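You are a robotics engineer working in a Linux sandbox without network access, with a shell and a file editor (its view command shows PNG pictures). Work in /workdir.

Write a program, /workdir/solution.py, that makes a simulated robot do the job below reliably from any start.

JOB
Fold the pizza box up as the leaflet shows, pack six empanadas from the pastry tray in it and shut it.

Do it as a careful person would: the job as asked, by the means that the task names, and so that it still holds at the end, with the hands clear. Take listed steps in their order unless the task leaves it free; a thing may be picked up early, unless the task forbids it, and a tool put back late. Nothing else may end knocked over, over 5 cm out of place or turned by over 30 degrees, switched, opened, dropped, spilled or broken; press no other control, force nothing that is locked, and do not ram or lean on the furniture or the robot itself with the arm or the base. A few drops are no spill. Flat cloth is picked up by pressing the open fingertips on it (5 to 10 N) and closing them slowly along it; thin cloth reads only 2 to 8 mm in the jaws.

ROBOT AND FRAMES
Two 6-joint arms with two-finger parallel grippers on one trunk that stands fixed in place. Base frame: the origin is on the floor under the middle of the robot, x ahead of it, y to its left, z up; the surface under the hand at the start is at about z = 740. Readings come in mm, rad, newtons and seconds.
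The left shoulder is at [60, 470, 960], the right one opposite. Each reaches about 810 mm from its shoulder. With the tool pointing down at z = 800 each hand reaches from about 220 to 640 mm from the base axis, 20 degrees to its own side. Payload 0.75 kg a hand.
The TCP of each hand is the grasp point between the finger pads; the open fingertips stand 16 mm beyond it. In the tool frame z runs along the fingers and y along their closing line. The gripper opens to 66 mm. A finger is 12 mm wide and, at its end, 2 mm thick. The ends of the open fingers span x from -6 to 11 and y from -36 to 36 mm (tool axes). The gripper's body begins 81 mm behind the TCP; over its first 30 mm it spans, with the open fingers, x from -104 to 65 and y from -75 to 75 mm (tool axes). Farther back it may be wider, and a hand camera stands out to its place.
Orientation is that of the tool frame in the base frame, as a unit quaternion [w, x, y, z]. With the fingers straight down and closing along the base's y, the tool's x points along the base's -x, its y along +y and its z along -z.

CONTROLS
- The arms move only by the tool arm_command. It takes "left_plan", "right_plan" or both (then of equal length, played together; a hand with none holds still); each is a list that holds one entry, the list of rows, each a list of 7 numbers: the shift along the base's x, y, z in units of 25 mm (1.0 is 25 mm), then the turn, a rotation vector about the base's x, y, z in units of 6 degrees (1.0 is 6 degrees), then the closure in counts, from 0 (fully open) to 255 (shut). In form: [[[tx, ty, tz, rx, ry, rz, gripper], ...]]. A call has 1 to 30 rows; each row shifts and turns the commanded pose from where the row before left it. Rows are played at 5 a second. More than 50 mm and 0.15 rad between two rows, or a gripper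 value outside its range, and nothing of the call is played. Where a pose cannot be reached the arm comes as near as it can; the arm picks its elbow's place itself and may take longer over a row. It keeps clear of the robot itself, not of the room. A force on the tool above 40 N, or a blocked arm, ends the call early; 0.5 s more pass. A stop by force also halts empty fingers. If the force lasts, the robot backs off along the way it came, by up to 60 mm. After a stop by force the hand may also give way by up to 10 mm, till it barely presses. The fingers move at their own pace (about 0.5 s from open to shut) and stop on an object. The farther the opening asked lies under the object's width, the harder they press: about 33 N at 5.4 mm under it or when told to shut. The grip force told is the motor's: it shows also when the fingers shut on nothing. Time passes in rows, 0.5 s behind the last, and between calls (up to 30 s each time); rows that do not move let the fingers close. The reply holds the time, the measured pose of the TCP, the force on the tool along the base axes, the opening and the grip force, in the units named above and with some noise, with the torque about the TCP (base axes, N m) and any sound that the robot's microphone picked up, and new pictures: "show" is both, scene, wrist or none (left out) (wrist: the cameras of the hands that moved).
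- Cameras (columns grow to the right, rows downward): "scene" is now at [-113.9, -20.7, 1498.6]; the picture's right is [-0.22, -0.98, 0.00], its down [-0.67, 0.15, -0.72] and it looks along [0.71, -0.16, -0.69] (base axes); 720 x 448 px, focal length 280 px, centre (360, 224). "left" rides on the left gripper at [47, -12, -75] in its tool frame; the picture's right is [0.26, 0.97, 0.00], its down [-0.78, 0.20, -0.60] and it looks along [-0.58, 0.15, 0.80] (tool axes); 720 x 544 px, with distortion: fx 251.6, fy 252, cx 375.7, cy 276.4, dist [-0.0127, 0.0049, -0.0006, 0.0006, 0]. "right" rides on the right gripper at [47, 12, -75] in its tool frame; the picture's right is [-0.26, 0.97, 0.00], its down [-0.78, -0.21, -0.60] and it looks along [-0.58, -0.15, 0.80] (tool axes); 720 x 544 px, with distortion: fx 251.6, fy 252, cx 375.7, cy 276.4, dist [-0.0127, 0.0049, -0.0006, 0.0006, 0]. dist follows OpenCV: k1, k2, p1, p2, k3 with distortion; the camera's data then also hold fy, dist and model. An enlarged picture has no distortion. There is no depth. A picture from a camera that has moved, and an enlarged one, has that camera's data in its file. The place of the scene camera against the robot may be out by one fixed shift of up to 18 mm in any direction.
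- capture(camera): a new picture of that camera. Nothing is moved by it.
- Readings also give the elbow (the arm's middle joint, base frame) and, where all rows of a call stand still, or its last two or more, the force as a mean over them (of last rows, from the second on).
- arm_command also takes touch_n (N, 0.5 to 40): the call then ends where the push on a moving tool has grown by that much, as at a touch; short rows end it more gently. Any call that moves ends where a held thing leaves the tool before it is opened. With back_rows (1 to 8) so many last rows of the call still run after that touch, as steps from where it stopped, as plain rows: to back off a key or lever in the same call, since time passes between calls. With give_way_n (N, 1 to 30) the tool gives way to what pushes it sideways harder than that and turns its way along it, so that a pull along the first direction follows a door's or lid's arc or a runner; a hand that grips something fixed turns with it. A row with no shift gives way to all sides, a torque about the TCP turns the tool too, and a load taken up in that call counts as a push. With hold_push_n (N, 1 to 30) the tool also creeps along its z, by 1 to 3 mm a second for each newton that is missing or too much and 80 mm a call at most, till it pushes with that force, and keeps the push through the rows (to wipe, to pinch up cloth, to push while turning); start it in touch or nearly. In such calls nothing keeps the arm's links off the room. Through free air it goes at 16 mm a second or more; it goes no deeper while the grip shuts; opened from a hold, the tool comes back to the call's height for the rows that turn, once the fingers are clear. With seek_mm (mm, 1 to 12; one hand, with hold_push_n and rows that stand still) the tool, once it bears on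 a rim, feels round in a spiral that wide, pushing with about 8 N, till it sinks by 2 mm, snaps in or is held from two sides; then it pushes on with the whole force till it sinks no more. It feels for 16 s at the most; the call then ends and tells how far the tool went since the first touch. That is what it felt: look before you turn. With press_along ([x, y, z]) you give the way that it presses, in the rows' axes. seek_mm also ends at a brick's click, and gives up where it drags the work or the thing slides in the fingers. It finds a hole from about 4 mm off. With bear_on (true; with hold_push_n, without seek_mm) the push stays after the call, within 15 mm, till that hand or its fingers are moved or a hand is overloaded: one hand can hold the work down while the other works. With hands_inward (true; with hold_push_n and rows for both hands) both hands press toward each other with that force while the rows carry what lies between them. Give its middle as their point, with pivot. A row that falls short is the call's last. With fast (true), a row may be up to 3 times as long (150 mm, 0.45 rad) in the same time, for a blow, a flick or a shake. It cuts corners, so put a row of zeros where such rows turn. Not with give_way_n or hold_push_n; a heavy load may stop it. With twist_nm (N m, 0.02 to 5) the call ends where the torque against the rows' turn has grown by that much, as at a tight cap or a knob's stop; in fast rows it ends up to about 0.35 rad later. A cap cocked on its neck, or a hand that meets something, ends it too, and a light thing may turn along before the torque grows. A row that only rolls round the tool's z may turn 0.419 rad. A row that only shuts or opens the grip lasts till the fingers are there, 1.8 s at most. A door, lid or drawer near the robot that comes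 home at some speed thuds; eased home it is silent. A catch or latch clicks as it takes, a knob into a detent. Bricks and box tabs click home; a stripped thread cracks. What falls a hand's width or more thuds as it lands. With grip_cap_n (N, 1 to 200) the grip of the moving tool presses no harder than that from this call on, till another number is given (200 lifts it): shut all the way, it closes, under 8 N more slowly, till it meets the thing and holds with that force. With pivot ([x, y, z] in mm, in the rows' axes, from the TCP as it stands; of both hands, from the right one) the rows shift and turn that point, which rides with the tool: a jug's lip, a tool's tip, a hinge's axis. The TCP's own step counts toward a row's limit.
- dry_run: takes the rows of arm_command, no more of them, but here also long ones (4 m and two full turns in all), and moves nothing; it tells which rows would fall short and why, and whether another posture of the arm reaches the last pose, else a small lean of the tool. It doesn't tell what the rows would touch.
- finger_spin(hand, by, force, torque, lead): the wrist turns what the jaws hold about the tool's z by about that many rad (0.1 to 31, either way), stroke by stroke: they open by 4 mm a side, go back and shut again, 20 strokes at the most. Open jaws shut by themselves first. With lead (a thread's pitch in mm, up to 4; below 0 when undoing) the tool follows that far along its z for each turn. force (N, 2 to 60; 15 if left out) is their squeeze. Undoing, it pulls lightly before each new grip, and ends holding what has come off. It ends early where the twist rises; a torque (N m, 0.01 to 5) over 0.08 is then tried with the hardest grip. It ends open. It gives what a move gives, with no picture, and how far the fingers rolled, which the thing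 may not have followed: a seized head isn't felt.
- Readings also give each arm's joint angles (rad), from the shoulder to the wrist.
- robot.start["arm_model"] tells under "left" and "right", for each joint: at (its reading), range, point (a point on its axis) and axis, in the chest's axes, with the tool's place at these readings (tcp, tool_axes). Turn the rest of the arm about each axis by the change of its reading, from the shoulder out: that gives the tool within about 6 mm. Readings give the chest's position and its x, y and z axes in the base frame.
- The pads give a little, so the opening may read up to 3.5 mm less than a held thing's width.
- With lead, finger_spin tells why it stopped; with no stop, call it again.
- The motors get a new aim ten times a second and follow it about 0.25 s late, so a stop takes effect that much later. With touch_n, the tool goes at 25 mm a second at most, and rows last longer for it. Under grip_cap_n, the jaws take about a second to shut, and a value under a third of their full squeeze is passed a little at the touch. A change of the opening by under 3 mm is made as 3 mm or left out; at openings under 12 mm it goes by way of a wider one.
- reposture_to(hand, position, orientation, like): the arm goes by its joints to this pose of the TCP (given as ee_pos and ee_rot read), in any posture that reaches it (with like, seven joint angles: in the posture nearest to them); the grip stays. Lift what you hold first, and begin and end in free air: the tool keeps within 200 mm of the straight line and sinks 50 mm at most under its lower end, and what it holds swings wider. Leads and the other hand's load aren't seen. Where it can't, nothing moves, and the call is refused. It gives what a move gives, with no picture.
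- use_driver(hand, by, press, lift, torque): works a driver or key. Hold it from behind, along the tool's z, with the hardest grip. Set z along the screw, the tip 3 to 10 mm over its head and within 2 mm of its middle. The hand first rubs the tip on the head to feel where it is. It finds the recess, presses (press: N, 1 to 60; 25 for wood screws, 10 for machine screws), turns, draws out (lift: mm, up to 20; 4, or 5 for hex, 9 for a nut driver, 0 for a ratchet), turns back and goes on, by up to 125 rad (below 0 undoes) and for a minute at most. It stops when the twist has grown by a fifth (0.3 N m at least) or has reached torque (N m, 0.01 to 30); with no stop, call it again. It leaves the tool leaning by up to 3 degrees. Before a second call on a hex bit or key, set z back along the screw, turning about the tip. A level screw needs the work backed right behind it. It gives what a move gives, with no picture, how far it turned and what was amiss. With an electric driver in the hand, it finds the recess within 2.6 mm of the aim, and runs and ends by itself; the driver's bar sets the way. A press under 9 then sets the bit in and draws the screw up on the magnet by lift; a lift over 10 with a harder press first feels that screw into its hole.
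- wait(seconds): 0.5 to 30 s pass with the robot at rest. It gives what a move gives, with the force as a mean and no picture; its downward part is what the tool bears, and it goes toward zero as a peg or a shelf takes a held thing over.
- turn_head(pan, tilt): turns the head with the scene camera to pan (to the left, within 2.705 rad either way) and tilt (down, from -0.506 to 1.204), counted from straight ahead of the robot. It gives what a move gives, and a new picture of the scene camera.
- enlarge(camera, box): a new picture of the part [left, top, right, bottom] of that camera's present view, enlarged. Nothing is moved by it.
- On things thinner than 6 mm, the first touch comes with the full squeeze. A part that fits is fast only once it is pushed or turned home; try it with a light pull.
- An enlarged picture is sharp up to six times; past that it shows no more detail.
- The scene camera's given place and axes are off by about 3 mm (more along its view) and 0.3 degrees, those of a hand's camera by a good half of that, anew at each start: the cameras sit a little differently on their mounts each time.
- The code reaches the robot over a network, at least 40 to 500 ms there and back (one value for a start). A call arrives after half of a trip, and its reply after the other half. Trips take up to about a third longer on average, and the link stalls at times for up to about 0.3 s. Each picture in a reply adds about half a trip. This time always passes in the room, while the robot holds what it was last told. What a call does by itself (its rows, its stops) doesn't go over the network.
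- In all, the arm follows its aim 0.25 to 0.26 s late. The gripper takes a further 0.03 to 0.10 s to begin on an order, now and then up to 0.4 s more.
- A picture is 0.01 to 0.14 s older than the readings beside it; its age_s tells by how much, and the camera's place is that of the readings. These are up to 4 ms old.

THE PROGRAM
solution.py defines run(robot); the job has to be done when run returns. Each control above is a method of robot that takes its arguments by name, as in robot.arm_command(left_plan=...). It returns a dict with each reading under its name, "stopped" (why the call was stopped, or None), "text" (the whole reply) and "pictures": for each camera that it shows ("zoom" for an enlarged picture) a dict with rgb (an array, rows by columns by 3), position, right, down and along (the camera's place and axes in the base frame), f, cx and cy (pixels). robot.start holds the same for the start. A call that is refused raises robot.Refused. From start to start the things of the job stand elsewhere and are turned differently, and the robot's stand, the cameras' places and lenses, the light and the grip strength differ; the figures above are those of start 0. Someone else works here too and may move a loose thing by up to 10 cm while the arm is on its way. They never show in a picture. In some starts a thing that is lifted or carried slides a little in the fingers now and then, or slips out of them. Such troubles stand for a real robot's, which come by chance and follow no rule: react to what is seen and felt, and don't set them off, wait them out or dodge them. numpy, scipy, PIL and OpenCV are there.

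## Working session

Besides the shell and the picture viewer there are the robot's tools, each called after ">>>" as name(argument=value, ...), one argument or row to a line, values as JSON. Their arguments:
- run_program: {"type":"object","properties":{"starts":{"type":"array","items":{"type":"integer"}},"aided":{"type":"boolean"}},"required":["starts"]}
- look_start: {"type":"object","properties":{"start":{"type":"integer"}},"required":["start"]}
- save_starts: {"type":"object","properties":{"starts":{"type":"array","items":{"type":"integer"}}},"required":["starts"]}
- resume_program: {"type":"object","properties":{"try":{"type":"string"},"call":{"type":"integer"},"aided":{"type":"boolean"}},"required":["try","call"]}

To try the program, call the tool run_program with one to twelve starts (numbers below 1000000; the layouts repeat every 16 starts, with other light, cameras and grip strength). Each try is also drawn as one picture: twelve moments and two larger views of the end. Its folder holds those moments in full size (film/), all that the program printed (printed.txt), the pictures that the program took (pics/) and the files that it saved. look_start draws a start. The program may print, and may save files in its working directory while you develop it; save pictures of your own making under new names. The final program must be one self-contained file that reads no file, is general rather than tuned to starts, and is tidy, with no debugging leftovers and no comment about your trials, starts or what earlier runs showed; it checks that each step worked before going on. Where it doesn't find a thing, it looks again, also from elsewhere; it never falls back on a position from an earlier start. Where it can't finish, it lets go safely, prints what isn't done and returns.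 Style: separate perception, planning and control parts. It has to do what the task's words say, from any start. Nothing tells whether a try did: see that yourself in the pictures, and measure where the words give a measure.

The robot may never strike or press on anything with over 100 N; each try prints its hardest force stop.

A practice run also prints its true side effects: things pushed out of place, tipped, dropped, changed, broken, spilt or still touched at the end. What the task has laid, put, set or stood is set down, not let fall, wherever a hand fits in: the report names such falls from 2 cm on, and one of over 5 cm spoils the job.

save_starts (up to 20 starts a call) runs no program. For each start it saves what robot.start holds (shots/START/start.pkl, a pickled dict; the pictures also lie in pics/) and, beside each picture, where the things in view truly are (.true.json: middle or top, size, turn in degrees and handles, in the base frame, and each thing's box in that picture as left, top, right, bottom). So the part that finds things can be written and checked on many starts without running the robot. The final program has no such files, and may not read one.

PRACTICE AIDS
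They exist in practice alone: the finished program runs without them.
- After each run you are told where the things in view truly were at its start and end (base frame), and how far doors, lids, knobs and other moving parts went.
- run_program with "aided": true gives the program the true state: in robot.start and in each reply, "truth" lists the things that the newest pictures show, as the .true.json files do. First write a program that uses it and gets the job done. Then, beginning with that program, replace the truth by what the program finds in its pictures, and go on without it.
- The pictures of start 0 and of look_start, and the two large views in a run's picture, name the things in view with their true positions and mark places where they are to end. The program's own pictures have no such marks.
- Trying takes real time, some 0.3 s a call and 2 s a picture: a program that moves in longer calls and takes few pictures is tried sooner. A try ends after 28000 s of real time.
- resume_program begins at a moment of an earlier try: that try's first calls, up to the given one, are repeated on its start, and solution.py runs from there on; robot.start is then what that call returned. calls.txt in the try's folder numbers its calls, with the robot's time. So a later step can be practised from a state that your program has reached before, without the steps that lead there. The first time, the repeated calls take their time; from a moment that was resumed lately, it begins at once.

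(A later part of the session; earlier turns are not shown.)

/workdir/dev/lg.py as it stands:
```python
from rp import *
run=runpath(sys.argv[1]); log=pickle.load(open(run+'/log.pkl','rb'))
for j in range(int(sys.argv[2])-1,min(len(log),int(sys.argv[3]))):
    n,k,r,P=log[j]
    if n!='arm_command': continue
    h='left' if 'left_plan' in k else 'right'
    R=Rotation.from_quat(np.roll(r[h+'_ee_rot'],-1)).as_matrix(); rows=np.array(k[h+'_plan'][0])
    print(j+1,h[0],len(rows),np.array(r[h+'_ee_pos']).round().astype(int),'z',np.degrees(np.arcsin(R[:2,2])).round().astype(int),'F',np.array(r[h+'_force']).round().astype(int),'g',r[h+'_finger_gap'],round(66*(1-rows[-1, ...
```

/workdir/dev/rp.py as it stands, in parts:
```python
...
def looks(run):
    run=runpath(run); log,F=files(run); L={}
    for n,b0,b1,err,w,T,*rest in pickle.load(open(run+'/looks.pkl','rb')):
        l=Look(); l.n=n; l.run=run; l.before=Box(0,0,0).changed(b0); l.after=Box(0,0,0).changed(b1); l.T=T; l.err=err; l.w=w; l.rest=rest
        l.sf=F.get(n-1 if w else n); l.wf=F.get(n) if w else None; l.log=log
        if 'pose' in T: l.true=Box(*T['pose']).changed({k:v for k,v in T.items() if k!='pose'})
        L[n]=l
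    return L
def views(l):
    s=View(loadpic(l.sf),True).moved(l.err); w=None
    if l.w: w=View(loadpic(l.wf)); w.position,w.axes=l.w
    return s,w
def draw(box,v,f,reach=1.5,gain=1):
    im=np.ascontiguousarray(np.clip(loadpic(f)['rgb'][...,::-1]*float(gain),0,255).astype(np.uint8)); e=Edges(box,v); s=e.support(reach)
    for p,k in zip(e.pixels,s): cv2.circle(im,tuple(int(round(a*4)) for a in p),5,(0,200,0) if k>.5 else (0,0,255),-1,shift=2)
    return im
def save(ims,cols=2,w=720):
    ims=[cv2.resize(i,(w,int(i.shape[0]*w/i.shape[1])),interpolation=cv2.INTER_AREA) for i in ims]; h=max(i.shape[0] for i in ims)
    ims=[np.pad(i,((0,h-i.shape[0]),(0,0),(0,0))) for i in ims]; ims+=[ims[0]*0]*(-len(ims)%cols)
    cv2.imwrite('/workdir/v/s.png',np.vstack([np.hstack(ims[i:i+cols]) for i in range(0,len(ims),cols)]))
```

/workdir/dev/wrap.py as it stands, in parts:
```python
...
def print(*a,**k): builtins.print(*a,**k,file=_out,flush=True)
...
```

>>> run_program(
  starts=[3,4,5,6,9,13],
  aided=true,
)

```text
start 3: the program ran to its end; ended at 1178 s after 574 calls; force stops 1, the hardest at 40 N; side effects: none; picture: runs/070_start3/film.png
truly, at the start (base frame, mm): pizza box middle [447.0, -328.0, 741.0], turned -178.0 degrees; empanada middle [448.0, 58.0, 758.0], turned -75.0 degrees; pizza box inside top [447.0, -330.0, 743.0], turned -178.0 degrees; empanada middle [367.0, 41.0, 758.0], turned -81.0 degrees; empanada middle [529.0, 75.0, 758.0], turned -82.0 degrees; empanada middle [506.0, 189.0, 758.0], turned -76.0 degrees; empanada middle [343.0, 155.0, 758.0], turned -74.0 degrees; empanada middle [424.0, 172.0, 758.0], turned -80.0 degrees; pastry tray middle [437.0, 115.0, 746.0], turned -78.0 degrees; pizza box right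 front ear middle [291.0, -197.0, 741.0], turned to 0.0 degrees (shut 90.0, open 0.0); pizza box wall top middle [440.0, -164.0, 741.0], turned to -0.0 degrees (shut 90.0, open 0.0); pizza box inner wall middle [439.0, -137.0, 741.0], turned to 0.0 degrees (shut 90.0, open 0.0); pizza box front wall middle [442.0, -192.0, 741.0], turned to -0.0 degrees (shut 90.0, open 0.0); pizza box right side middle [296.0, -334.0, 741.0], turned to 0.0 degrees (shut 90.0, open 0.0); pizza box left front ear middle [592.0, -185.0, 741.0], turned to 0.0 degrees (shut 90.0, open 0.0); pizza box right back ear middle [302.0, -470.0, 741.0], turned to 0.0 degrees (shut 90.0, open 0.0)
truly, at the end (base frame, mm): pizza box middle [414.0, -246.0, 741.0], turned -177.0 degrees; empanada middle [448.0, 58.0, 758.0], turned -75.0 degrees; pizza box inside top [414.0, -247.0, 743.0], turned -177.0 degrees; empanada middle [367.0, 41.0, 758.0], turned -81.0 degrees; empanada middle [529.0, 75.0, 758.0], turned -82.0 degrees; empanada middle [506.0, 189.0, 758.0], turned -76.0 degrees; empanada middle [343.0, 155.0, 758.0], turned -74.0 degrees; empanada middle [424.0, 172.0, 758.0], turned -80.0 degrees; pizza box lid flap middle [433.0, -639.0, 742.0], turned to 0.1 degrees (shut 90.0, open 0.0); pizza box right lid wing middle [285.0, -523.0, 742.0], turned to 0.1 degrees (shut 90.0, open 0.0); pizza box lid middle [427.0, -513.0, 741.0], turned to -0.0 degrees (shut 90.0, open 0.0); pizza box right back ear middle [319.0, -363.0, 767.0], turned to 81.4 degrees (shut 90.0, open 0.0); pizza box left lid wing middle [568.0, -509.0, 742.0], turned to 0.0 degrees (shut 90.0, open 0.0); pizza box back wall middle [420.0, -382.0, 742.0], turned to 0.0 degrees (shut 90.0, open 0.0)
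truly, parts that move: pizza box right front ear turns from 90 (shut) to 0 (open) degrees: 0 at the start, -29.8 to 141 on the way, 66.8 at the end; pizza box wall top turns from 90 (shut) to 0 (open) degrees: -0 at the start, -0 to 87.8 on the way, 42 at the end; pizza box inner wall turns from 90 (shut) to 0 (open) degrees: 0 at the start, -1.2 to 14.5 on the way, 0.1 at the end; pizza box front wall turns from 90 (shut) to 0 (open) degrees: -0 at the start, -0.1 to 16.1 on the way, 4.8 at the end; pizza box right side turns from 90 (shut) to 0 (open) degrees: 0 at the start, 0 to 147 on the way, 87.3 at the end; pizza box left front ear turns from 90 (shut) to 0 (open) degrees: 0 at the start, -20.5 to 141.4 on the way, 83.1 at the end; pizza box right back ear turns from 90 (shut) to 0 (open) degrees: 0 at the start, -29.9 to 140.7 on the way, 81.4 at the end; pizza box lid turns from 90 (shut) to 0 (open) degrees: 0 at the start, 0 to 0.1 on the way, -0 at the end

start 4: the program ran to its end; ended at 1223 s after 586 calls; force stops 4, the hardest at 40 N; side effects: none; picture: runs/070_start4/film.png
truly, at the start (base frame, mm): pizza box middle [473.0, -325.0, 741.0], turned -169.0 degrees; empanada middle [582.0, 160.0, 758.0], turned -93.0 degrees; pizza box inside top [473.0, -327.0, 743.0], turned -169.0 degrees; empanada middle [500.0, 168.0, 758.0], turned -97.0 degrees; empanada middle [406.0, 60.0, 758.0], turned -98.0 degrees; empanada middle [489.0, 52.0, 758.0], turned -92.0 degrees; empanada middle [571.0, 44.0, 758.0], turned -99.0 degrees; empanada middle [417.0, 176.0, 758.0], turned -91.0 degrees; pizza box wall top middle [440.0, -164.0, 741.0], turned to -0.0 degrees (shut 90.0, open 0.0); pizza box inner wall middle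 [435.0, -138.0, 741.0], turned to 0.0 degrees (shut 90.0, open 0.0); pizza box front wall middle [446.0, -192.0, 741.0], turned to -0.0 degrees (shut 90.0, open 0.0); pizza box right front ear middle [298.0, -220.0, 741.0], turned to 0.0 degrees (shut 90.0, open 0.0); pastry tray middle [495.0, 110.0, 746.0], turned -95.0 degrees; pizza box right side middle [324.0, -355.0, 741.0], turned to 0.0 degrees (shut 90.0, open 0.0); pizza box left front ear middle [594.0, -161.0, 741.0], turned to 0.0 degrees (shut 90.0, open 0.0); pizza box left side middle [621.0, -296.0, 741.0], turned to 0.0 degrees (shut 90.0, open 0.0)
truly, at the end (base frame, mm): pizza box middle [404.0, -264.0, 742.0], turned -177.0 degrees; empanada middle [582.0, 160.0, 758.0], turned -93.0 degrees; pizza box inside top [404.0, -265.0, 743.0], turned -177.0 degrees; empanada middle [500.0, 168.0, 758.0], turned -97.0 degrees; empanada middle [406.0, 60.0, 758.0], turned -98.0 degrees; empanada middle [489.0, 52.0, 758.0], turned -92.0 degrees; empanada middle [571.0, 44.0, 758.0], turned -99.0 degrees; empanada middle [417.0, 176.0, 758.0], turned -91.0 degrees; pizza box lid flap middle [425.0, -657.0, 742.0], turned to 0.2 degrees (shut 90.0, open 0.0); pizza box right lid wing middle [277.0, -542.0, 742.0], turned to 0.1 degrees (shut 90.0, open 0.0); pizza box lid middle [418.0, -531.0, 741.0], turned to 0.0 degrees (shut 90.0, open 0.0); pizza box right back ear middle [310.0, -381.0, 767.0], turned to 81.2 degrees (shut 90.0, open 0.0); pizza box left lid wing middle [560.0, -527.0, 742.0], turned to 0.0 degrees (shut 90.0, open 0.0); pizza box back wall middle [412.0, -400.0, 742.0], turned to -0.0 degrees (shut 90.0, open 0.0)
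truly, parts that move: pizza box wall top turns from 90 (shut) to 0 (open) degrees: -0 at the start, -0.1 to 88.5 on the way, 47.8 at the end; pizza box inner wall turns from 90 (shut) to 0 (open) degrees: 0 at the start, -1.1 to 13.5 on the way, 0.1 at the end; pizza box front wall turns from 90 (shut) to 0 (open) degrees: -0 at the start, -0.1 to 12.7 on the way, 0 at the end; pizza box right front ear turns from 90 (shut) to 0 (open) degrees: 0 at the start, -25.6 to 140.2 on the way, 76 at the end; pizza box right side turns from 90 (shut) to 0 (open) degrees: 0 at the start, 0 to 145.3 on the way, 87 at the end; pizza box left front ear turns from 90 (shut) to 0 (open) degrees: 0 at the start, -18.3 to 143.6 on the way, 84.6 at the end; pizza box left side turns from 90 (shut) to 0 (open) degrees: 0 at the start, 0 to 142.6 on the way, 81.3 at the end; pizza box right lid wing turns from 90 (shut) to 0 (open) degrees: 0 at the start, 0 to 0.1 on the way, 0.1 at the end

start 5: the program ran to its end; ended at 1253 s after 610 calls; force stops 0; side effects: none; picture: runs/070_start5/film.png
truly, at the start (base frame, mm): pizza box middle [397.0, -354.0, 741.0], turned 180.0 degrees; empanada middle [448.0, -16.0, 758.0], turned -89.0 degrees; pizza box inside top [397.0, -356.0, 743.0], turned 180.0 degrees; empanada middle [531.0, -18.0, 758.0], turned -96.0 degrees; empanada middle [368.0, 103.0, 758.0], turned -88.0 degrees; empanada middle [365.0, -13.0, 758.0], turned -95.0 degrees; empanada middle [534.0, 98.0, 758.0], turned -90.0 degrees; empanada middle [451.0, 100.0, 758.0], turned -94.0 degrees; pizza box front wall middle [397.0, -218.0, 741.0], turned to -0.0 degrees (shut 90.0, open 0.0); pizza box wall top middle [397.0, -190.0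, 741.0], turned to -0.0 degrees (shut 90.0, open 0.0); pizza box inner wall middle [397.0, -163.0, 741.0], turned to 0.0 degrees (shut 90.0, open 0.0); pizza box right front ear middle [246.0, -216.0, 741.0], turned to 0.0 degrees (shut 90.0, open 0.0); pizza box right side middle [245.0, -354.0, 741.0], turned to 0.0 degrees (shut 90.0, open 0.0); pizza box left front ear middle [548.0, -217.0, 741.0], turned to 0.0 degrees (shut 90.0, open 0.0); pizza box left side middle [548.0, -354.0, 741.0], turned to 0.0 degrees (shut 90.0, open 0.0); pastry tray middle [450.0, 42.0, 746.0], turned -92.0 degrees
truly, at the end (base frame, mm): pizza box middle [409.0, -260.0, 742.0], turned -177.0 degrees; empanada middle [448.0, -16.0, 758.0], turned -89.0 degrees; pizza box inside top [409.0, -261.0, 743.0], turned -177.0 degrees; empanada middle [531.0, -18.0, 758.0], turned -96.0 degrees; empanada middle [368.0, 103.0, 758.0], turned -88.0 degrees; empanada middle [365.0, -13.0, 758.0], turned -95.0 degrees; empanada middle [534.0, 98.0, 758.0], turned -90.0 degrees; empanada middle [451.0, 100.0, 758.0], turned -94.0 degrees; pizza box left front ear middle [504.0, -142.0, 769.0], turned to 81.7 degrees (shut 90.0, open 0.0); pizza box front wall middle [402.0, -124.0, 742.0], turned to 0.6 degrees (shut 90.0, open 0.0); pizza box inner wall middle [400.0, -78.0, 764.0], turned to 0.0 degrees (shut 90.0, open 0.0); pizza box wall top middle [401.0, -97.0, 745.0], turned to 46.0 degrees (shut 90.0, open 0.0); pizza box left side middle [538.0, -253.0, 766.0], turned to 83.7 degrees (shut 90.0, open 0.0); pizza box right front ear middle [302.0, -145.0, 768.0], turned to 66.7 degrees (shut 90.0, open 0.0); pizza box right side middle [281.0, -266.0, 766.0], turned to 86.7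 degrees (shut 90.0, open 0.0); pizza box left back ear middle [517.0, -366.0, 769.0], turned to 82.8 degrees (shut 90.0, open 0.0)
truly, parts that move: pizza box front wall turns from 90 (shut) to 0 (open) degrees: -0 at the start, -0.1 to 12.9 on the way, 0.6 at the end; pizza box wall top turns from 90 (shut) to 0 (open) degrees: -0 at the start, -0 to 91.9 on the way, 46 at the end; pizza box inner wall turns from 90 (shut) to 0 (open) degrees: 0 at the start, -1.2 to 13.8 on the way, 0 at the end; pizza box right front ear turns from 90 (shut) to 0 (open) degrees: 0 at the start, -24.4 to 140.8 on the way, 66.7 at the end; pizza box right side turns from 90 (shut) to 0 (open) degrees: 0 at the start, 0 to 144.8 on the way, 86.7 at the end; pizza box left front ear turns from 90 (shut) to 0 (open) degrees: 0 at the start, -25.3 to 138.9 on the way, 81.7 at the end; pizza box left side turns from 90 (shut) to 0 (open) degrees: 0 at the start, 0 to 146.5 on the way, 83.7 at the end; pizza box lid turns from 90 (shut) to 0 (open) degrees: 0 at the start, -0.1 to 0.5 on the way, -0 at the end

start 6: the program ran to its end; ended at 1789 s after 851 calls; force stops 3, the hardest at 43 N; side effects: none; picture: runs/070_start6/film.png
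truly, at the start (base frame, mm): pizza box middle [403.0, -372.0, 741.0], turned -178.0 degrees; empanada middle [327.0, -11.0, 758.0], turned -92.0 degrees; pizza box inside top [403.0, -374.0, 743.0], turned -178.0 degrees; empanada middle [421.0, 96.0, 758.0], turned -93.0 degrees; empanada middle [256.0, 112.0, 758.0], turned -91.0 degrees; empanada middle [410.0, -19.0, 758.0], turned -99.0 degrees; empanada middle [338.0, 104.0, 758.0], turned -97.0 degrees; empanada middle [245.0, -3.0, 758.0], turned -98.0 degrees; pastry tray middle [333.0, 46.0, 746.0], turned -95.0 degrees; pizza box front wall middle [398.0, -236.0, 741.0], turned to -0.0 degrees (shut 90.0, open 0.0); pizza box wall top middle [397.0, -208.0, 741.0], turned to -0.0 degrees (shut 90.0, open 0.0); pizza box inner wall middle [396.0, -181.0, 741.0], turned to 0.0 degrees (shut 90.0, open 0.0); pizza box right side middle [251.0, -378.0, 741.0], turned to 0.0 degrees (shut 90.0, open 0.0); pizza box left side middle [554.0, -367.0, 741.0], turned to 0.0 degrees (shut 90.0, open 0.0); pizza box back wall middle [407.0, -508.0, 741.0], turned to -0.0 degrees (shut 90.0, open 0.0); pizza box right front ear middle [247.0, -240.0, 741.0], turned to 0.0 degrees (shut 90.0, open 0.0)
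truly, at the end (base frame, mm): pizza box middle [405.0, -267.0, 742.0], turned -179.0 degrees; empanada middle [327.0, -11.0, 758.0], turned -92.0 degrees; pizza box inside top [406.0, -268.0, 743.0], turned -179.0 degrees; empanada middle [421.0, 96.0, 758.0], turned -93.0 degrees; empanada middle [256.0, 112.0, 758.0], turned -91.0 degrees; empanada middle [410.0, -19.0, 758.0], turned -99.0 degrees; empanada middle [338.0, 104.0, 758.0], turned -97.0 degrees; empanada middle [245.0, -3.0, 758.0], turned -98.0 degrees; pizza box lid flap middle [410.0, -661.0, 742.0], turned to 0.1 degrees (shut 90.0, open 0.0); pizza box right lid wing middle [267.0, -539.0, 742.0], turned to 0.1 degrees (shut 90.0, open 0.0); pizza box lid middle [408.0, -534.0, 741.0], turned to 0.0 degrees (shut 90.0, open 0.0); pizza box right back ear middle [305.0, -380.0, 768.0], turned to 81.7 degrees (shut 90.0, open 0.0); pizza box left lid wing middle [550.0, -536.0, 742.0], turned to 0.0 degrees (shut 90.0, open 0.0); pizza box back wall middle [407.0, -403.0, 742.0], turned to -0.1 degrees (shut 90.0, open 0.0)
truly, parts that move: pizza box front wall turns from 90 (shut) to 0 (open) degrees: -0 at the start, -0.4 to 12.6 on the way, 0.1 at the end; pizza box wall top turns from 90 (shut) to 0 (open) degrees: -0 at the start, -0 to 82.7 on the way, 44.4 at the end; pizza box inner wall turns from 90 (shut) to 0 (open) degrees: 0 at the start, -1.2 to 12.6 on the way, -0 at the end; pizza box right side turns from 90 (shut) to 0 (open) degrees: 0 at the start, 0 to 143.8 on the way, 84.8 at the end; pizza box left side turns from 90 (shut) to 0 (open) degrees: 0 at the start, 0 to 145.1 on the way, 84.9 at the end; pizza box back wall turns from 90 (shut) to 0 (open) degrees: -0 at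 the start, -0.2 to 0.9 on the way, -0.1 at the end; pizza box right front ear turns from 90 (shut) to 0 (open) degrees: 0 at the start, -21.1 to 141.8 on the way, 67.1 at the end; pizza box left front ear turns from 90 (shut) to 0 (open) degrees: 0 at the start, -25 to 137.9 on the way, 81.1 at the end

start 9: the program ran to its end; ended at 1708 s after 819 calls; force stops 3, the hardest at 51 N; side effects: none; picture: runs/070_start9/film.png
truly, at the start (base frame, mm): pizza box middle [373.0, -314.0, 741.0], turned 172.0 degrees; empanada middle [408.0, 30.0, 758.0], turned -97.0 degrees; pizza box inside top [373.0, -315.0, 743.0], turned 172.0 degrees; empanada middle [414.0, 146.0, 758.0], turned -91.0 degrees; empanada middle [248.0, 155.0, 758.0], turned -89.0 degrees; empanada middle [325.0, 34.0, 758.0], turned -90.0 degrees; empanada middle [331.0, 150.0, 758.0], turned -95.0 degrees; empanada middle [242.0, 39.0, 758.0], turned -96.0 degrees; pastry tray middle [328.0, 92.0, 746.0], turned -93.0 degrees; pizza box front wall middle [392.0, -179.0, 741.0], turned to -0.0 degrees (shut 90.0, open 0.0); pizza box wall top middle [396.0, -151.0, 741.0], turned to -0.0 degrees (shut 90.0, open 0.0); pizza box inner wall middle [400.0, -124.0, 741.0], turned to 0.0 degrees (shut 90.0, open 0.0); pizza box left front ear middle [542.0, -198.0, 741.0], turned to 0.0 degrees (shut 90.0, open 0.0); pizza box left side middle [523.0, -335.0, 741.0], turned to 0.0 degrees (shut 90.0, open 0.0); pizza box right front ear middle [243.0, -157.0, 741.0], turned to 0.0 degrees (shut 90.0, open 0.0); pizza box right side middle [224.0, -293.0, 741.0], turned to 0.0 degrees (shut 90.0, open 0.0)
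truly, at the end (base frame, mm): pizza box middle [473.0, -423.0, 742.0], turned -179.0 degrees; empanada middle [408.0, 30.0, 758.0], turned -97.0 degrees; pizza box inside top [473.0, -425.0, 743.0], turned -179.0 degrees; empanada middle [414.0, 146.0, 758.0], turned -91.0 degrees; empanada middle [248.0, 155.0, 758.0], turned -89.0 degrees; empanada middle [325.0, 34.0, 758.0], turned -90.0 degrees; empanada middle [331.0, 150.0, 758.0], turned -95.0 degrees; empanada middle [242.0, 39.0, 758.0], turned -96.0 degrees; pizza box right lid wing middle [338.0, -697.0, 742.0], turned to 0.6 degrees (shut 90.0, open 0.0); pizza box right back ear middle [374.0, -538.0, 769.0], turned to 80.4 degrees (shut 90.0, open 0.0); pizza box lid middle [479.0, -691.0, 741.0], turned to 0.1 degrees (shut 90.0, open 0.0); pizza box lid flap middle [482.0, -817.0, 742.0], turned to 1.0 degrees (shut 90.0, open 0.0); pizza box back wall middle [476.0, -560.0, 742.0], turned to -0.1 degrees (shut 90.0, open 0.0); pizza box right side middle [344.0, -426.0, 766.0], turned to 84.2 degrees (shut 90.0, open 0.0); pizza box left back ear middle [579.0, -533.0, 770.0], turned to 82.9 degrees (shut 90.0, open 0.0); pizza box left lid wing middle [621.0, -691.0, 742.0], turned to 0.6 degrees (shut 90.0, open 0.0)
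truly, parts that move: pizza box front wall turns from 90 (shut) to 0 (open) degrees: -0 at the start, -0.2 to 12.8 on the way, 1 at the end; pizza box wall top turns from 90 (shut) to 0 (open) degrees: -0 at the start, -0.1 to 89.3 on the way, 46 at the end; pizza box inner wall turns from 90 (shut) to 0 (open) degrees: 0 at the start, -0.9 to 14 on the way, 0.1 at the end; pizza box left front ear turns from 90 (shut) to 0 (open) degrees: 0 at the start, -24.8 to 139.8 on the way, 82.1 at the end; pizza box left side turns from 90 (shut) to 0 (open) degrees: 0 at the start, 0 to 145 on the way, 80.7 at the end; pizza box right front ear turns from 90 (shut) to 0 (open) degrees: 0 at the start, -14.4 to 142.6 on the way, 72.3 at the end; pizza box right side turns from 90 (shut) to 0 (open) degrees: 0 at the start, 0 to 141.5 on the way, 84.2 at the end; pizza box back wall turns from 90 (shut) to 0 (open) degrees: -0 at the start, -0.2 to -0 on the way, -0.1 at the end

start 13: the program ran to its end; ended at 1321 s after 614 calls; force stops 2, the hardest at 44 N; side effects: none; picture: runs/070_start13/film.png
truly, at the start (base frame, mm): pizza box middle [311.0, -311.0, 741.0], turned -176.0 degrees; empanada middle [258.0, 29.0, 758.0], turned -90.0 degrees; pizza box inside top [311.0, -313.0, 743.0], turned -176.0 degrees; empanada middle [423.0, 37.0, 758.0], turned -91.0 degrees; empanada middle [341.0, 33.0, 758.0], turned -84.0 degrees; empanada middle [335.0, 149.0, 758.0], turned -89.0 degrees; empanada middle [418.0, 153.0, 758.0], turned -85.0 degrees; empanada middle [252.0, 145.0, 758.0], turned -83.0 degrees; pastry tray middle [338.0, 91.0, 746.0], turned -87.0 degrees; pizza box front wall middle [302.0, -175.0, 741.0], turned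 to -0.0 degrees (shut 90.0, open 0.0); pizza box left front ear middle [452.0, -164.0, 741.0], turned to 0.0 degrees (shut 90.0, open 0.0); pizza box wall top middle [300.0, -147.0, 741.0], turned to -0.0 degrees (shut 90.0, open 0.0); pizza box inner wall middle [298.0, -120.0, 741.0], turned to 0.0 degrees (shut 90.0, open 0.0); pizza box left side middle [462.0, -301.0, 741.0], turned to 0.0 degrees (shut 90.0, open 0.0); pizza box leaflet middle [670.0, -224.0, 873.0], turned -94.0 degrees; pizza box right side middle [160.0, -322.0, 741.0], turned to 0.0 degrees (shut 90.0, open 0.0)
truly, at the end (base frame, mm): pizza box middle [417.0, -250.0, 742.0], turned -176.0 degrees; empanada middle [258.0, 29.0, 758.0], turned -90.0 degrees; pizza box inside top [417.0, -252.0, 743.0], turned -176.0 degrees; empanada middle [423.0, 37.0, 758.0], turned -91.0 degrees; empanada middle [341.0, 33.0, 758.0], turned -84.0 degrees; empanada middle [335.0, 149.0, 758.0], turned -89.0 degrees; empanada middle [418.0, 153.0, 758.0], turned -85.0 degrees; empanada middle [252.0, 145.0, 758.0], turned -83.0 degrees; pizza box left front ear middle [510.0, -133.0, 770.0], turned to 84.5 degrees (shut 90.0, open 0.0); pizza box front wall middle [408.0, -114.0, 742.0], turned to 0.8 degrees (shut 90.0, open 0.0); pizza box inner wall middle [405.0, -68.0, 764.0], turned to 0.1 degrees (shut 90.0, open 0.0); pizza box wall top middle [406.0, -87.0, 745.0], turned to 45.2 degrees (shut 90.0, open 0.0); pizza box left side middle [546.0, -241.0, 766.0], turned to 82.7 degrees (shut 90.0, open 0.0); pizza box right front ear middle [308.0, -137.0, 767.0], turned to 66.9 degrees (shut 90.0, open 0.0); pizza box leaflet middle [684.0, -224.0, 873.0], turned -91.0 degrees; pastry tray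 middle [338.0, 91.0, 746.0], turned -87.0 degrees
truly, parts that move: pizza box front wall turns from 90 (shut) to 0 (open) degrees: -0 at the start, -0.5 to 11.3 on the way, 0.8 at the end; pizza box left front ear turns from 90 (shut) to 0 (open) degrees: 0 at the start, -25 to 143.2 on the way, 84.5 at the end; pizza box wall top turns from 90 (shut) to 0 (open) degrees: -0 at the start, -0 to 88.5 on the way, 45.2 at the end; pizza box inner wall turns from 90 (shut) to 0 (open) degrees: 0 at the start, -1.1 to 13.5 on the way, 0.1 at the end; pizza box left side turns from 90 (shut) to 0 (open) degrees: 0 at the start, 0 to 145.1 on the way, 82.7 at the end; pizza box right side turns from 90 (shut) to 0 (open) degrees: 0 at the start, 0 to 146.7 on the way, 87.9 at the end; pizza box back wall turns from 90 (shut) to 0 (open) degrees: -0 at the start, -0.4 to 0.2 on the way, -0.1 at the end; pizza box lid turns from 90 (shut) to 0 (open) degrees: 0 at the start, 0 to 0.2 on the way, 0 at the end
```

```bash
cd /workdir; python3 dev/sm.py 070 1 3 | cut -c1-1800
```

```text
##### 070_start13
P18 fs=0/0 > fs=0/0 > fs=0/0 > fs=0/0 > fs=11/11 P19 fs=11/11 > fs=14/15 > fs=34/34 > fs=76/76 >> fs=86/87 P18 ns=0/0 > ns=0/0 > ns=13/14 > ns=18/19 [#229 right 44 N  stroke:1408] > ns=31/32 > ns=49/50 [#251 right 40 N  stroke:1411] > ns=75/76 >> ns=87/88 CK1 call 267 t 610 real 681 fbe=-11 ffe=-11 fs=86 nbe=-13 nfe=-13 ns=88 [ 455.2 -338.4 -0.6] | 
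ns=87/88 nfe=-13/-13 nfe=85/83 ns=86/86 ns=85/86 nbe=-13/-13 nbe=82/84 ns=82/82 P6 fs=85/86 fbe=-11/-11 fbe=84/86 fs=84/84 fs=85/84 ffe=-2/-2 ffe=86/85 fs=84/84 CK2 call 328 t 760 real 881 fbe=86 ffe=85 fs=84 nbe=84 nfe=83 ns=82 [ 387.7 -376.8 0.9] | 
P6 wt=1/-0 > wt=6/7 > wt=21/20 > wt=22/22 > wt=22/22 > wt=23/22 > wt=36/34 >> wt=46/45 P6 L4 L4 L4 L7 L7 L7 raised fbe=85 ffe=84 fs=84 nbe=83 nfe=77 ns=92 wt=49 [ 406.4 -260.2 1.8] | pushed fbe=85 ffe=85 fs=84 nbe=83 nfe=73 ns=88 wt=48 [ 415.9 -251.7 3. ] | fw=70/0 WRONG#512 (s0.47#512) P13 raised fbe=85 ffe=84 fs=84 nbe=83 nfe=70 ns=92 wt=46 [ 409.8 -264. -1. ] | pushed fbe=85 ffe=85 fs=85 nbe=83 nfe=68 ns=88 wt=46 [ 417.9 -256.7 1.6] | fw=88/0 WRONG#565 (s0.48#565) P6 raised fbe=85 ffe=84 fs=85 nbe=83 nfe=65 ns=92 wt=45 [ 406.2 -261.4 1.6] | pushed fbe=85 ffe=84 fs=83 nbe=83 nfe=67 ns=88 wt=45 [ 416.7 -249.9 3.7] | fw=88/1 WRONG#611 (s0.46#611) FAILED Failure('the front wall does not stay up') ['fold_front:1527', 'insist:1853', 'insist:1365'] fbe=85 ffe=84 fs=83 nbe=83 nfe=67 ns=88 wt=45 [ 416.7 -249.9 3.7] | END real 1587 cpu 113 | 
##### 070_start3
P7 fs=0/0 > fs=2/2 > fs=21/22 [#76 held stroke:1408] > fs=33/34 > fs=75/74 [#96 held stroke:1408] >> fs=80/79 P13 fs=79/79 >> fs=86/86 P12 ns=0/0 > ns=19/20 > ns=29/29 [#170 right 40 N  stroke:1408] > ns=28/29 > ns=45/45 > ns=74/75 >> ns=86/87 CK1 call 208 t 444 real 490 fbe=-7 ffe=-7 fs=86 nbe=-14 nfe=-14 ns=87 [ 455.2 -331.6 -1.1] | 
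ns=86/87 nfe=-14/-14 nfe=84/83 ns=85/85 ns=84/85 nbe=-14/-14 nbe=81/83 ns=82/82 P6 fs=86/86 fbe=-6/-7 fbe=81/83 fs=83/83 P19 fs=84/83 ffe=-6/-7 ffe=84/83 fs=82/81 CK2 call 289 t 628 real 727 fbe=83 ffe=83 fs=81 nbe=83 nfe=82 ns=82 [ 428.6 -391. 6.4] | 
P13 wt=1/-0 > wt=16/16 > wt=22/22 > wt=25/24 > wt=26/25 P6 wt=26/25 > wt=33/32 >> wt=47/45 P6 L6 L7 L7 raised fbe=82 ffe=82 fs=81 nbe=82 nfe=77 ns=92 wt=49 [ 403.8 -256.8 1.4] | pushed fbe=82 ffe=83 fs=83 fw=5 nbe=82 nfe=74 ns=87 wt=49 [ 414.7 -243.6 2.9] | fw=72/5 WRONG#456 (s0.43#456) fw=76/5 WRONG#463 (s0.48#463) (s0.43#465) (s0.49#468) (s0.47#472) P15 raised fbe=82 ffe=83 fs=83 nbe=82 nfe=71 ns=92 wt=42 [ 405.2 -261.4 -0.6] | pushed fbe=82 ffe=83 fs=85 fw=4 nbe=82 nfe=69 ns=87 wt=42 [ 413.8 -251.6 1.1] | fw=74/4 WRONG#520 (s0.46#520) (s0.49#522) (s0.48#526) P6 raised fbe=82 ffe=83 fs=85 nbe=82 nfe=66 ns=92 wt=42 [ 405.6 -256.6 1.2] | pushed fbe=81 ffe=83 fs=85 fw=5 nbe=81 nfe=67 ns=87 wt=42 [ 413.6 -245.9 2.8] | fw=88/5 WRONG#566 (s0.44#566) fw=88/5 WRONG#573 FAILED Failure('the front wall does not stay up') ['fold_front:1527', 'insist:1853', 'insist:1365'] fbe=81 ffe=83 fs=85 fw=5 nbe=81 nfe=67 ns=87 wt=42 [ 413.8 -245.8 2.6] | END real 1387 cpu 103 | 
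##### 070_start4
P18 fs=-0/0 > fs=4/5 > fs=21/22 > fs=21/22 > fs=24/25 [#109 held stroke:1408] > fs=26/28 P6 fs=27/28 [#127 held stroke:1408] > fs=35/39 > fs=76/75 >> fs=85/85 P13 ns=1/0 > ns=1/0 [#184 right 40 N  stroke:1404] > ns=1/0 > ns=1/0 > ns=14/15 [#215 right 40 N  stroke:1408] > ns=15/15 > ns=18/19 P12 ns=19/19 > ns=21/22 [#261 right 40 N  stroke:1408] > ns=22/23 > ns=37/38 > ns=72/73 [#294 right 40 N  stroke:1411] >> ns=86/87 CK1 call 299 t 615 real 699 fbe=-7 ffe=-7 fs=84 nbe=-12 nfe=-12 ns=87 [ 467.6 -347.2 -1.3] | 
P6 ns=86/87 nfe=-12/-12 nfe=83/82 ns=85/85 P14 ns=85/85 nbe=-12/-12 nbe=81/82 ns=82/83 P12 fs=84/84 fbe=-6/-7 fbe=80/81 fs=82/82 P33 fs=83/82 ffe=-7/-7 ffe=86/85 fs=81/81 CK2 call 419 t 892 real 1038 fbe=81 ffe=85 fs=81 nbe=82 nfe=82 ns=83 [ 425.6 -390. 5.9] | 
P13 wt=1/-0 > wt=6/7 > wt=20/20 > wt=22/21 > wt=24/23 > wt=36/35 >> wt=48/46 P6 L6 L6 L6 raised fbe=80 ffe=84 fs=81 nbe=81 nfe=78 ns=92 wt=48 [ 397.4 -263.2 1.8] | pushed fbe=80 ffe=85 fs=81 nbe=81 nfe=76 ns=87 wt=48 [ 404.2 -263.6 3. ] | fw=81/0 WRONG#577 (s0.39#577) fw=68/0 WRONG#584 (s0.43#584) fw=69/0 WRONG#585 (s0.45#585) FAILED Failure('the box cannot be made out') ['fold_front:1527', 'insist:1853', 'insist:1360', 'a:1851', 'attempt:1518', 'look:1292'] fbe=80 ffe=85 fs=81 nbe=81 nfe=76 ns=87 wt=48 [ 404.3 -263.7 3. ] | END real 1443 cpu 115 | 
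##### 070_start5
P6 fs=0/0 > fs=0/0 > fs=14/14 > fs=23/24 > fs=31/32 P18 fs=32/32 > fs=73/73 [#128 held stroke:1408] >> fs=79/78 >> fs=87/87 P18 ns=0/0 > ns=10/12 > ns=14/16 > ns=16/17 > ns=31/32 P24 ns=31/32 > ns=72/73 >> ns=86/86 CK1 call 258 t 556 real 628 fbe=-9 ffe=-9 fs=86 nbe=-9 nfe=-9 ns=86 [ 442.4 -344.4 -1.2] | 
ns=86/86 nfe=-10/-9 nfe=84/83 ns=84/84 ns=83/84 nbe=-9/-9 nbe=81/83 ns=81/81 P6 fs=86/86 fbe=-8/-9 fbe=82/84 fs=84/84 P27 fs=84/84 ffe=-9/-9 ffe=82/82 fs=82/82 CK2 call 347 t 757 real 879 fbe=84 ffe=82 fs=82 nbe=83 nfe=82 ns=81 [ 426.9 -396.8 10.8] | 
P12 wt=1/-0 > wt=6/7 > wt=20/21 > wt=23/22 > wt=25/24 > wt=31/30 >> wt=46/45 P6 L4 L7 L7 raised fbe=83 ffe=81 fs=82 nbe=82 nfe=76 ns=92 wt=48 [ 397.4 -262.6 1.7] | pushed fbe=83 ffe=82 fs=84 nbe=82 nfe=73 ns=87 wt=48 [ 404.8 -255.3 1.9] | fw=87/1 WRONG#504 (s0.46#504) P6 raised fbe=83 ffe=82 fs=84 nbe=82 nfe=70 ns=92 wt=47 [ 399. -265.8 2.2] | pushed fbe=83 ffe=82 fs=85 fw=2 nbe=82 nfe=67 ns=87 wt=46 [ 412.1 -244.1 1.8] | fw=93/2 WRONG#550 (s0.40#550) fw=94/2 WRONG#558 (s0.47#558) P7 raised fbe=83 ffe=82 fs=85 nbe=82 nfe=64 ns=92 wt=46 [ 399. -271.2 1.4] | pushed fbe=83 ffe=82 fs=84 nbe=82 nfe=67 ns=87 wt=46 [ 409. -259.6 2.8] | fw=88/1 WRONG#607 (s0.48#607) FAILED Failure('the front wall does not stay up') ['fold_front:1527', 'insist:1853', 'insist:1365'] fbe=83 ffe=82 fs=84 nbe=82 nfe=67 ns=87 wt=46 [ 409. -259.6 2.8] | END real 1502 cpu 109 | 
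##### 070_start6
P12 fs=-0/0 > fs=-0/0 > fs=-0/0 > fs=-0/0 > fs=0/1 > fs=4/4 > fs=18/20 > fs=22/23 > fs=36/38 P6 fs=37/38 > fs=74/73 [#166 held stroke:1408] >> fs=79/78 >> fs=87/87 P12 ns=0/0 > ns=0/0 > ns=0/0 > ns=0/0 [#233 right 43 N  stroke:1404] > ns=0/0 > ns=13/14 > ns=19/20 P6 ns=19/20 > ns=20/21 > ns=25/25 [#297 right 40 N  stroke:1411] > ns=25/26 [#306 right 40 N  stroke:1408] > ns=25/26 > ns=31/32 P12 ns=31/32 > ns=49/50 [#352 held stroke:1408] > ns=71/71 >> ns=84/84 CK1 call 368 t 770 real 884 fbe=-10 ffe=-10 fs=86 nbe=-9 nfe=-9 ns=84 [ 462.2 -336.6 0.1] | 
ns=84/84 nfe=-9/-9 nfe=84/83 ns=83/83 ns=82/83 nbe=-8/-9 nbe=82/83 ns=79/79 P6 fs=86/86 fbe=-8/-10 fbe=81/83 fs=83/83 P13 fs=83/83 ffe=-9/-10 ffe=82/81 fs=80/81 CK2 call 443 t 942 real 1118 fbe=83 ffe=81 fs=81 nbe=83 nfe=83 ns=79 [ 414. -394.2 13.9] | 
P12 wt=1/-0 > wt=9/10 > wt=10/10 > wt=10/10 > wt=10/10 > wt=11/11 > wt=11/11 P13 wt=11/11 > wt=12/12 > wt=12/12 > wt=13/13 > wt=12/12 > wt=26/25 P18 wt=26/25 > wt=38/36 >> wt=48/46 P6 L3 L7 L7 raised fbe=82 ffe=80 fs=81 nbe=82 nfe=76 ns=92 wt=45 [ 396.4 -271.8 1.3] | pushed fbe=82 ffe=81 fs=82 nbe=82 nfe=73 ns=85 wt=45 [ 406.7 -260.8 1.8] | fw=86/0 WRONG#715 (s0.40#715) fw=70/0 WRONG#723 (s0.42#723) fw=78/0 WRONG#724 (s0.47#724) (s0.45#727) (s0.48#731) (s0.47#735) P11 (s0.46#742) raised fbe=82 ffe=81 fs=82 nbe=82 nfe=70 ns=92 wt=45 [ 398.4 -273.4 1.7] | pushed fbe=82 ffe=81 fs=85 fw=2 nbe=82 nfe=67 ns=85 wt=45 [ 410.7 -249.8 0.9] | fw=89/2 WRONG#777 (s0.39#777) fw=98/2 WRONG#785 (s0.44#785) (s0.40#788) (s0.48#792) (s0.44#796) P14 (s0.45#807) raised fbe=82 ffe=81 fs=85 nbe=82 nfe=63 ns=92 wt=44 [ 396.8 -273.4 0.4] | pushed fbe=82 ffe=81 fs=85 nbe=82 nfe=67 ns=85 wt=44 [ 405.3 -266.7 0.7] | fw=85/0 WRONG#842 (s0.37#842) fw=90/0 WRONG#850 (s0.45#850) FAILED Failure('the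 front wall does not stay up') ['fold_front:1527', 'insist:1853', 'insist:1365'] fbe=82 ffe=81 fs=85 nbe=82 nfe=67 ns=85 wt=44 [ 405.3 -266.7 0.8] | END real 2114 cpu 149 | 
##### 070_start9
P19 fs=0/0 > fs=0/0 > fs=17/18 > fs=21/22 > fs=33/36 P19 fs=35/35 [#132 held stroke:1408] > fs=71/71 [#141 held stroke:1408] >> fs=77/76 [#157 right 47 N  drag:1384] BLOCKED the right hand was stopped ['drag:1384', 'push:865', 'follow:861'] | P21 fs=77/76 >> fs=87/86 P6 ns=-0/0 > ns=-0/0 > ns=-0/0 > ns=-0/0 > ns=-0/0 > ns=0/1 > ns=0/1 > ns=12/14 > ns=18/19 > ns=20/21 > ns=23/24 [#304 right 40 N  stroke:1408] > ns=22/23 P13 ns=22/23 > ns=23/24 > ns=36/38 > ns=70/70 [#364 right 51 N  stroke:1411] >> ns=83/84 CK1 call 369 t 769 real 873 fbe=-8 ffe=-9 fs=86 ns=84 [ 438.4 -340.6 -1.2] | 
ns=83/84 nfe=-1/-0 nfe=85/84 ns=80/82 ns=80/82 nbe=-1/-0 nbe=82/82 ns=76/77 P13 fs=86/86 fbe=-6/-8 fbe=83/84 fs=84/83 fs=84/83 ffe=-11/-9 ffe=83/82 fs=82/81 CK2 call 437 t 924 real 1089 fbe=84 ffe=82 fs=81 nbe=82 nfe=84 ns=77 [ 395.2 -385.9 5.8] | 
P13 wt=-1/-0 > wt=15/16 > wt=15/16 > wt=16/16 > wt=17/17 > wt=17/17 P13 wt=17/17 > wt=17/17 > wt=17/17 > wt=18/18 > wt=18/18 P6 wt=18/18 > wt=18/18 > wt=18/18 > wt=18/19 > wt=20/20 > wt=21/21 > wt=21/21 P6 wt=21/21 > wt=22/21 > wt=22/22 > wt=22/22 > wt=22/22 > wt=34/33 P13 wt=34/33 >> wt=45/43 P6 L5 L7 L7 raised fbe=83 ffe=81 fs=81 nbe=80 nfe=75 ns=92 wt=46 [ 403.4 -260. 0.8] | pushed fbe=83 ffe=91 fs=82 fw=1 nbe=80 nfe=72 ns=84 wt=46 [ 411.4 -251.6 -0.3] | fw=85/1 WRONG#810 (s0.38#810) !!#815 heard: thud | fw=78/1 WRONG#817 (s0.23#817) fw=85/1 WRONG#818 (s0.27#818) FAILED Failure('the box cannot be made out') ['fold_front:1527', 'insist:1853', 'insist:1360', 'a:1851', 'attempt:1518', 'look:1292'] fbe=83 ffe=82 fs=81 f=1 fw=1 nbe=80 nfe=72 ns=84 wt=46 [ 473.3 -423.2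 1.3] | END real 2087 cpu 153 | 
```

```bash
cd /workdir; grep -n -A14 "cal left" runs/070_start5/out.txt | cut -c1-200; cd dev; python3 lg.py 070_start5 455 490; grep -n "def strip\|def raise\|def front" sk.py
```

```text
130:  cal left 7 [ 0.   0.2 -0.3  2.1 -0.7  5.1  0.  -0.  -0.   0.1 -0.1  0. ] [10.5  9.8  2.1 -0.1  1.4  2.8]
131-  look#469 405,-257,1 e[ 8.   5.9 -0.5] s0.78 w0.69 [-0.1 -0.1  1. ]  
132-  raised fbe=83 ffe=81 fs=82 nbe=82 nfe=76 ns=92 wt=48 [ 397.4 -262.6    1.7]
133-  pushed fbe=83 ffe=82 fs=84 nbe=82 nfe=73 ns=87 wt=48 [ 404.8 -255.3    1.9]
134-  look#504 410,-250,2 e[5.6 5.6 0.1] s0.46  fw=87/1 WRONG
135-  look#506 411,-250,2 e[ 5.5  5.6 -0.1] s0.56   
136-  look#510 403,-261,2 e[ 5.7  5.5 -0. ] s0.54   
137-  placed front wall in 6
138-  look#515 403,-261,2 e[5.6 5.8 0.1] s0.52 w0.63 [-0.6 -1.4 -2.2]  
139-  raised fbe=83 ffe=82 fs=84 nbe=82 nfe=70 ns=92 wt=47 [ 399.  -265.8    2.2]
140-  pushed fbe=83 ffe=82 fs=85 fw=2 nbe=82 nfe=67 ns=87 wt=46 [ 412.1 -244.1    1.8]
141-  look#550 420,-238,1 e[ 7.6  5.8 -0.5] s0.40  fw=93/2 WRONG
142-  look#558 420,-238,1 e[ 8.   5.4 -0.4] s0.47  fw=94/2 WRONG
143-  look#561 420,-239,1 e[ 7.6  4.5 -0.3] s0.50   
144-  look#565 402,-266,1 e[ 5.7  6.  -0. ] s0.53   
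455 l 15 [405 -29 891] z [-20 -46] F [-7  5  1] g 65.9 66 f 0  
458 l 18 [396 -31 963] z [ 25 -14] F [ 1 -1 -1] g 65.9 66 f 0  
461 l 11 [374   9 870] z [ 20 -14] F [ 3 -6  0] g 65.9 66 f 0  
464 r 30 [ 481 -419  870] z [-6  3] F [-5 -1  0] g 0.0 0 f 22  
465 r 9 [ 467 -306  828] z [-8  3] F [-5 -1  1] g 0.0 0 f 21  
466 l 7 [323 -62 891] z [ 13 -23] F [-2  7  0] g 65.9 66 f 0  
467 l 5 [319 -60 824] z [ 11 -35] F [ 0 -2  2] g 65.9 66 f 0  
470 r 4 [ 467 -302  765] z [-9  3] F [1 0 2] g 0.0 0 f 22  
471 r 6 [ 468 -302  756] z [-9  4] F [ 0 -1 30] g 0.0 0 f 22  
472 l 2 [319 -59 822] z [ 11 -34] F [-4  6  1] g 65.9 66 f 0  
473 l 3 [320 -83 802] z [ 11 -35] F [-3  5  2] g 65.9 66 f 0  
474 l 2 [320 -92 786] z [ 11 -35] F [-4  7  2] g 65.9 66 f 0  
475 l 3 [320 -97 789] z [ 11 -34] F [-2  7  2] g 65.9 66 f 0  
476 l 2 [ 320 -103  803] z [ 11 -35] F [ 0  1 -5] g 65.9 66 f 0  
477 l 4 [ 322 -116  819] z [ 12 -36] F [-1  5 -4] g 65.9 66 f 0  
478 l 4 [ 322 -120  813] z [ 11 -35] F [-4 12  2] g 65.9 66 f 0  
479 l 4 [ 321 -138  831] z [ 11 -36] F [-2 11  2] g 65.9 66 f 0  
480 l 4 [ 320 -157  834] z [ 11 -37] F [-3  8  0] g 65.9 66 f 0  
481 l 3 [ 323 -167  835] z [ 11 -38] F [-4 10  2] g 59.2 59 f 0  
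482 l 3 [ 326 -178  827] z [ 11 -39] F [-2  4  1] g 39.4 39 f 0  
483 l 3 [ 326 -180  813] z [ 11 -39] F [-4  9  2] g 22.4 23 f 0  
484 l 3 [ 328 -177  796] z [ 10 -41] F [ 1 -2  2] g 7.7 8 f 0  
485 l 2 [ 328 -175  787] z [ 10 -42] F [ 1 -3  2] g 7.7 8 f 0  
486 l 3 [ 334 -169  779] z [ 10 -42] F [ 4 -2 15] g 6.4 8 f 0  
487 r 6 [ 470 -303  839] z [-8  3] F [ 0  0 -2] g 0.0 0 f 22  
489 r 7 [ 472 -165  835] z [-5 -7] F [-6 -5  0] g 56.3 56 f 0  
490 r 3 [ 470 -165  806] z [-5 -7] F [1 2 3] g 56.3 56 f 0  
108:def raise_front(S,A,dbg=True):
195:def front_tool(org,B,X,sA,finger,x,z,roll,gap,F=(0,0),tilt=0,ask=None):
```

```bash
cd /workdir; sed -n 104,140p dev/sk.py; cd dev; python3 - <<'EOF'
from rp import *
L=looks('070_start5'); l=L[469]; s,w=views(l)
save([draw(l.after,s,l.sf),draw(l.after,w,l.wf)],2,800)
print(l.after.state)
EOF
```

```text
def srep(s,n):
    t=s.tips(); r=s.S.r
    print(n,'A',t[0][[0,2]].round(1),'B',t[1][[0,2]].round(1),'g',r['right_finger_gap'],'n',r['right_finger_force'],'F',(s.B.T@r['right_force']).round()[[0,2]],allang(s.S))
def apex(th): return np.array([0,1.5])+49.3*u2(th)
def raise_front(S,A,dbg=True):
    s=Site(S,A,(0,111.6),-90,52,-1); s.z=0; th0=now(S,'front wall'); ps0=chord(S,'wall top')
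    def st(th,ps,gap,N=0,a=20,ask=None):
        o=th+ps; P=apex(th)+a*u2(o)+gap/2*u2(o+90); return s.tool(P[0],P[1],o-90,gap,N,ask)
    A.travel(*st(th0,ps0,22,a=100)[:3]); A.go([st(th0,ps0,22,a=66)],free=True); A.go([st(th0,ps0,22)],free=True,show='wrist'); srep(s,'in')
    A.go([st(th0,ps0,3,ask=0)],hold=4,grip_cap_n=30); srep(s,'grip')
    for th,ps,N in ((20,max(ps0,50),2),(45,60,2),(68,68,4),(80,64,12),(92,55,16)):
        A.go([st(th,ps,3,N,ask=0)],step=6,show='wrist'); srep(s,(th,ps))
    pause(S,8); srep(s,'held')
    A.go([st(75,55,3,4,ask=0),st(52,46,3,0,ask=0),st(52,46,22)],grip_cap_n=200); A.go([st(52,46,22,a=80)],show='wrist'); srep(s,'out')
def lock_front(S,A):
    s=Site(S,A,(0,111.6),-90,52,-1); s.z=0; th0=now(S,'front wall'); ps0=chord(S,'wall top')
    def st(th,top,inn,roll,gap,N,dx=0,lift=0,a=37):
        o=th+top+inn; H2=apex(th)+6.6*u2(th+top); face=roll+110
        if o<face: P=H2+47*u2(o)+1.5*u2(o-90)-17*u2(face)
        else: P=H2+(a-6.6)*u2(o)+1.5*u2(o-90)
        if o<200: P=P-2*u2(roll+180)
        if gap is None: gap=P[0]+1.5
        return s.tool(P[0]+dx-lift*.6,P[1]+lift,roll,gap,N)
    A.travel(*st(th0,ps0,0,35,46,0,lift=50)[:3]); A.go([st(th0,ps0,0,35,46,0,lift=12)],free=True,show='wrist'); srep(s,'hover')
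    for k in ((th0,ps0,0,35,46,0),(56,62,0,35,46,4,2),(68,68,0,35,46,5,4),(80,68,2,30,46,6,6),(91,68,4,15,46,6,8),(91,82,10,0,46,6,8),(91,85,30,0,None,6,8),(91,86,55,0,None,6,8),(90,88,78,0,None,6,8),(90,90,90,0,None,6,8)):
        A.go([st(*k)],step=5,show='wrist',grip_cap_n=25); srep(s,k[:3])
        if S.r['stopped']: break
    else:
        p,R,g,W=st(*k); A.go([(p,R,0,W)],hold=3,show='wrist'); srep(s,'shut')
    p,R=A.goal; A.go([(p,R,max(30,A.gap))],hold=2); A.go([(p+[0,0,90],R,66)],show='wrist'); srep(s,'up')
def lock2(S,A,a=30):
    s=Site(S,A,(0,111.6),-90,52,-1); s.z=0; th0=now(S,'front wall'); t0=now(S,'wall top'); i0=now(S,'inner wall')
    def st(th,top,inn,roll,gap,N,dx=0,lift=0):
        o=th+top+inn; H2=apex(th)+6.6*u2(th+top); P=H2+a*u2(o)+1.5*u2(o-90)
        if o<200: P=P-1*u2(roll+180)
        if gap is None: gap=P[0]+1.5
        return s.tool(P[0]+dx-lift*.3,P[1]+lift,roll,gap,N)
{'x': np.float64(404.9207213409572), 'y': np.float64(-256.67447187007895), 'yaw': np.float64(1.0526512196273372), 'base': 0.0, 'far side': np.float64(81.90456074750529), 'far front ear': np.float64(82.4294702929214), 'far back ear': np.float64(82.24812395566555), 'near side': np.float64(80.70616844352759), 'near front ear': np.float64(83.97291914490143), 'near back ear': np.float64(80.9874563125724), 'front wall': 0.0, 'wall top': np.float64(46.18788737194702), 'inner wall': 0.0, 'back wall': 0.0, 'lid': 0.0, 'far wing': 0.0, 'near wing': 0.0, 'flap': 0.0}
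```

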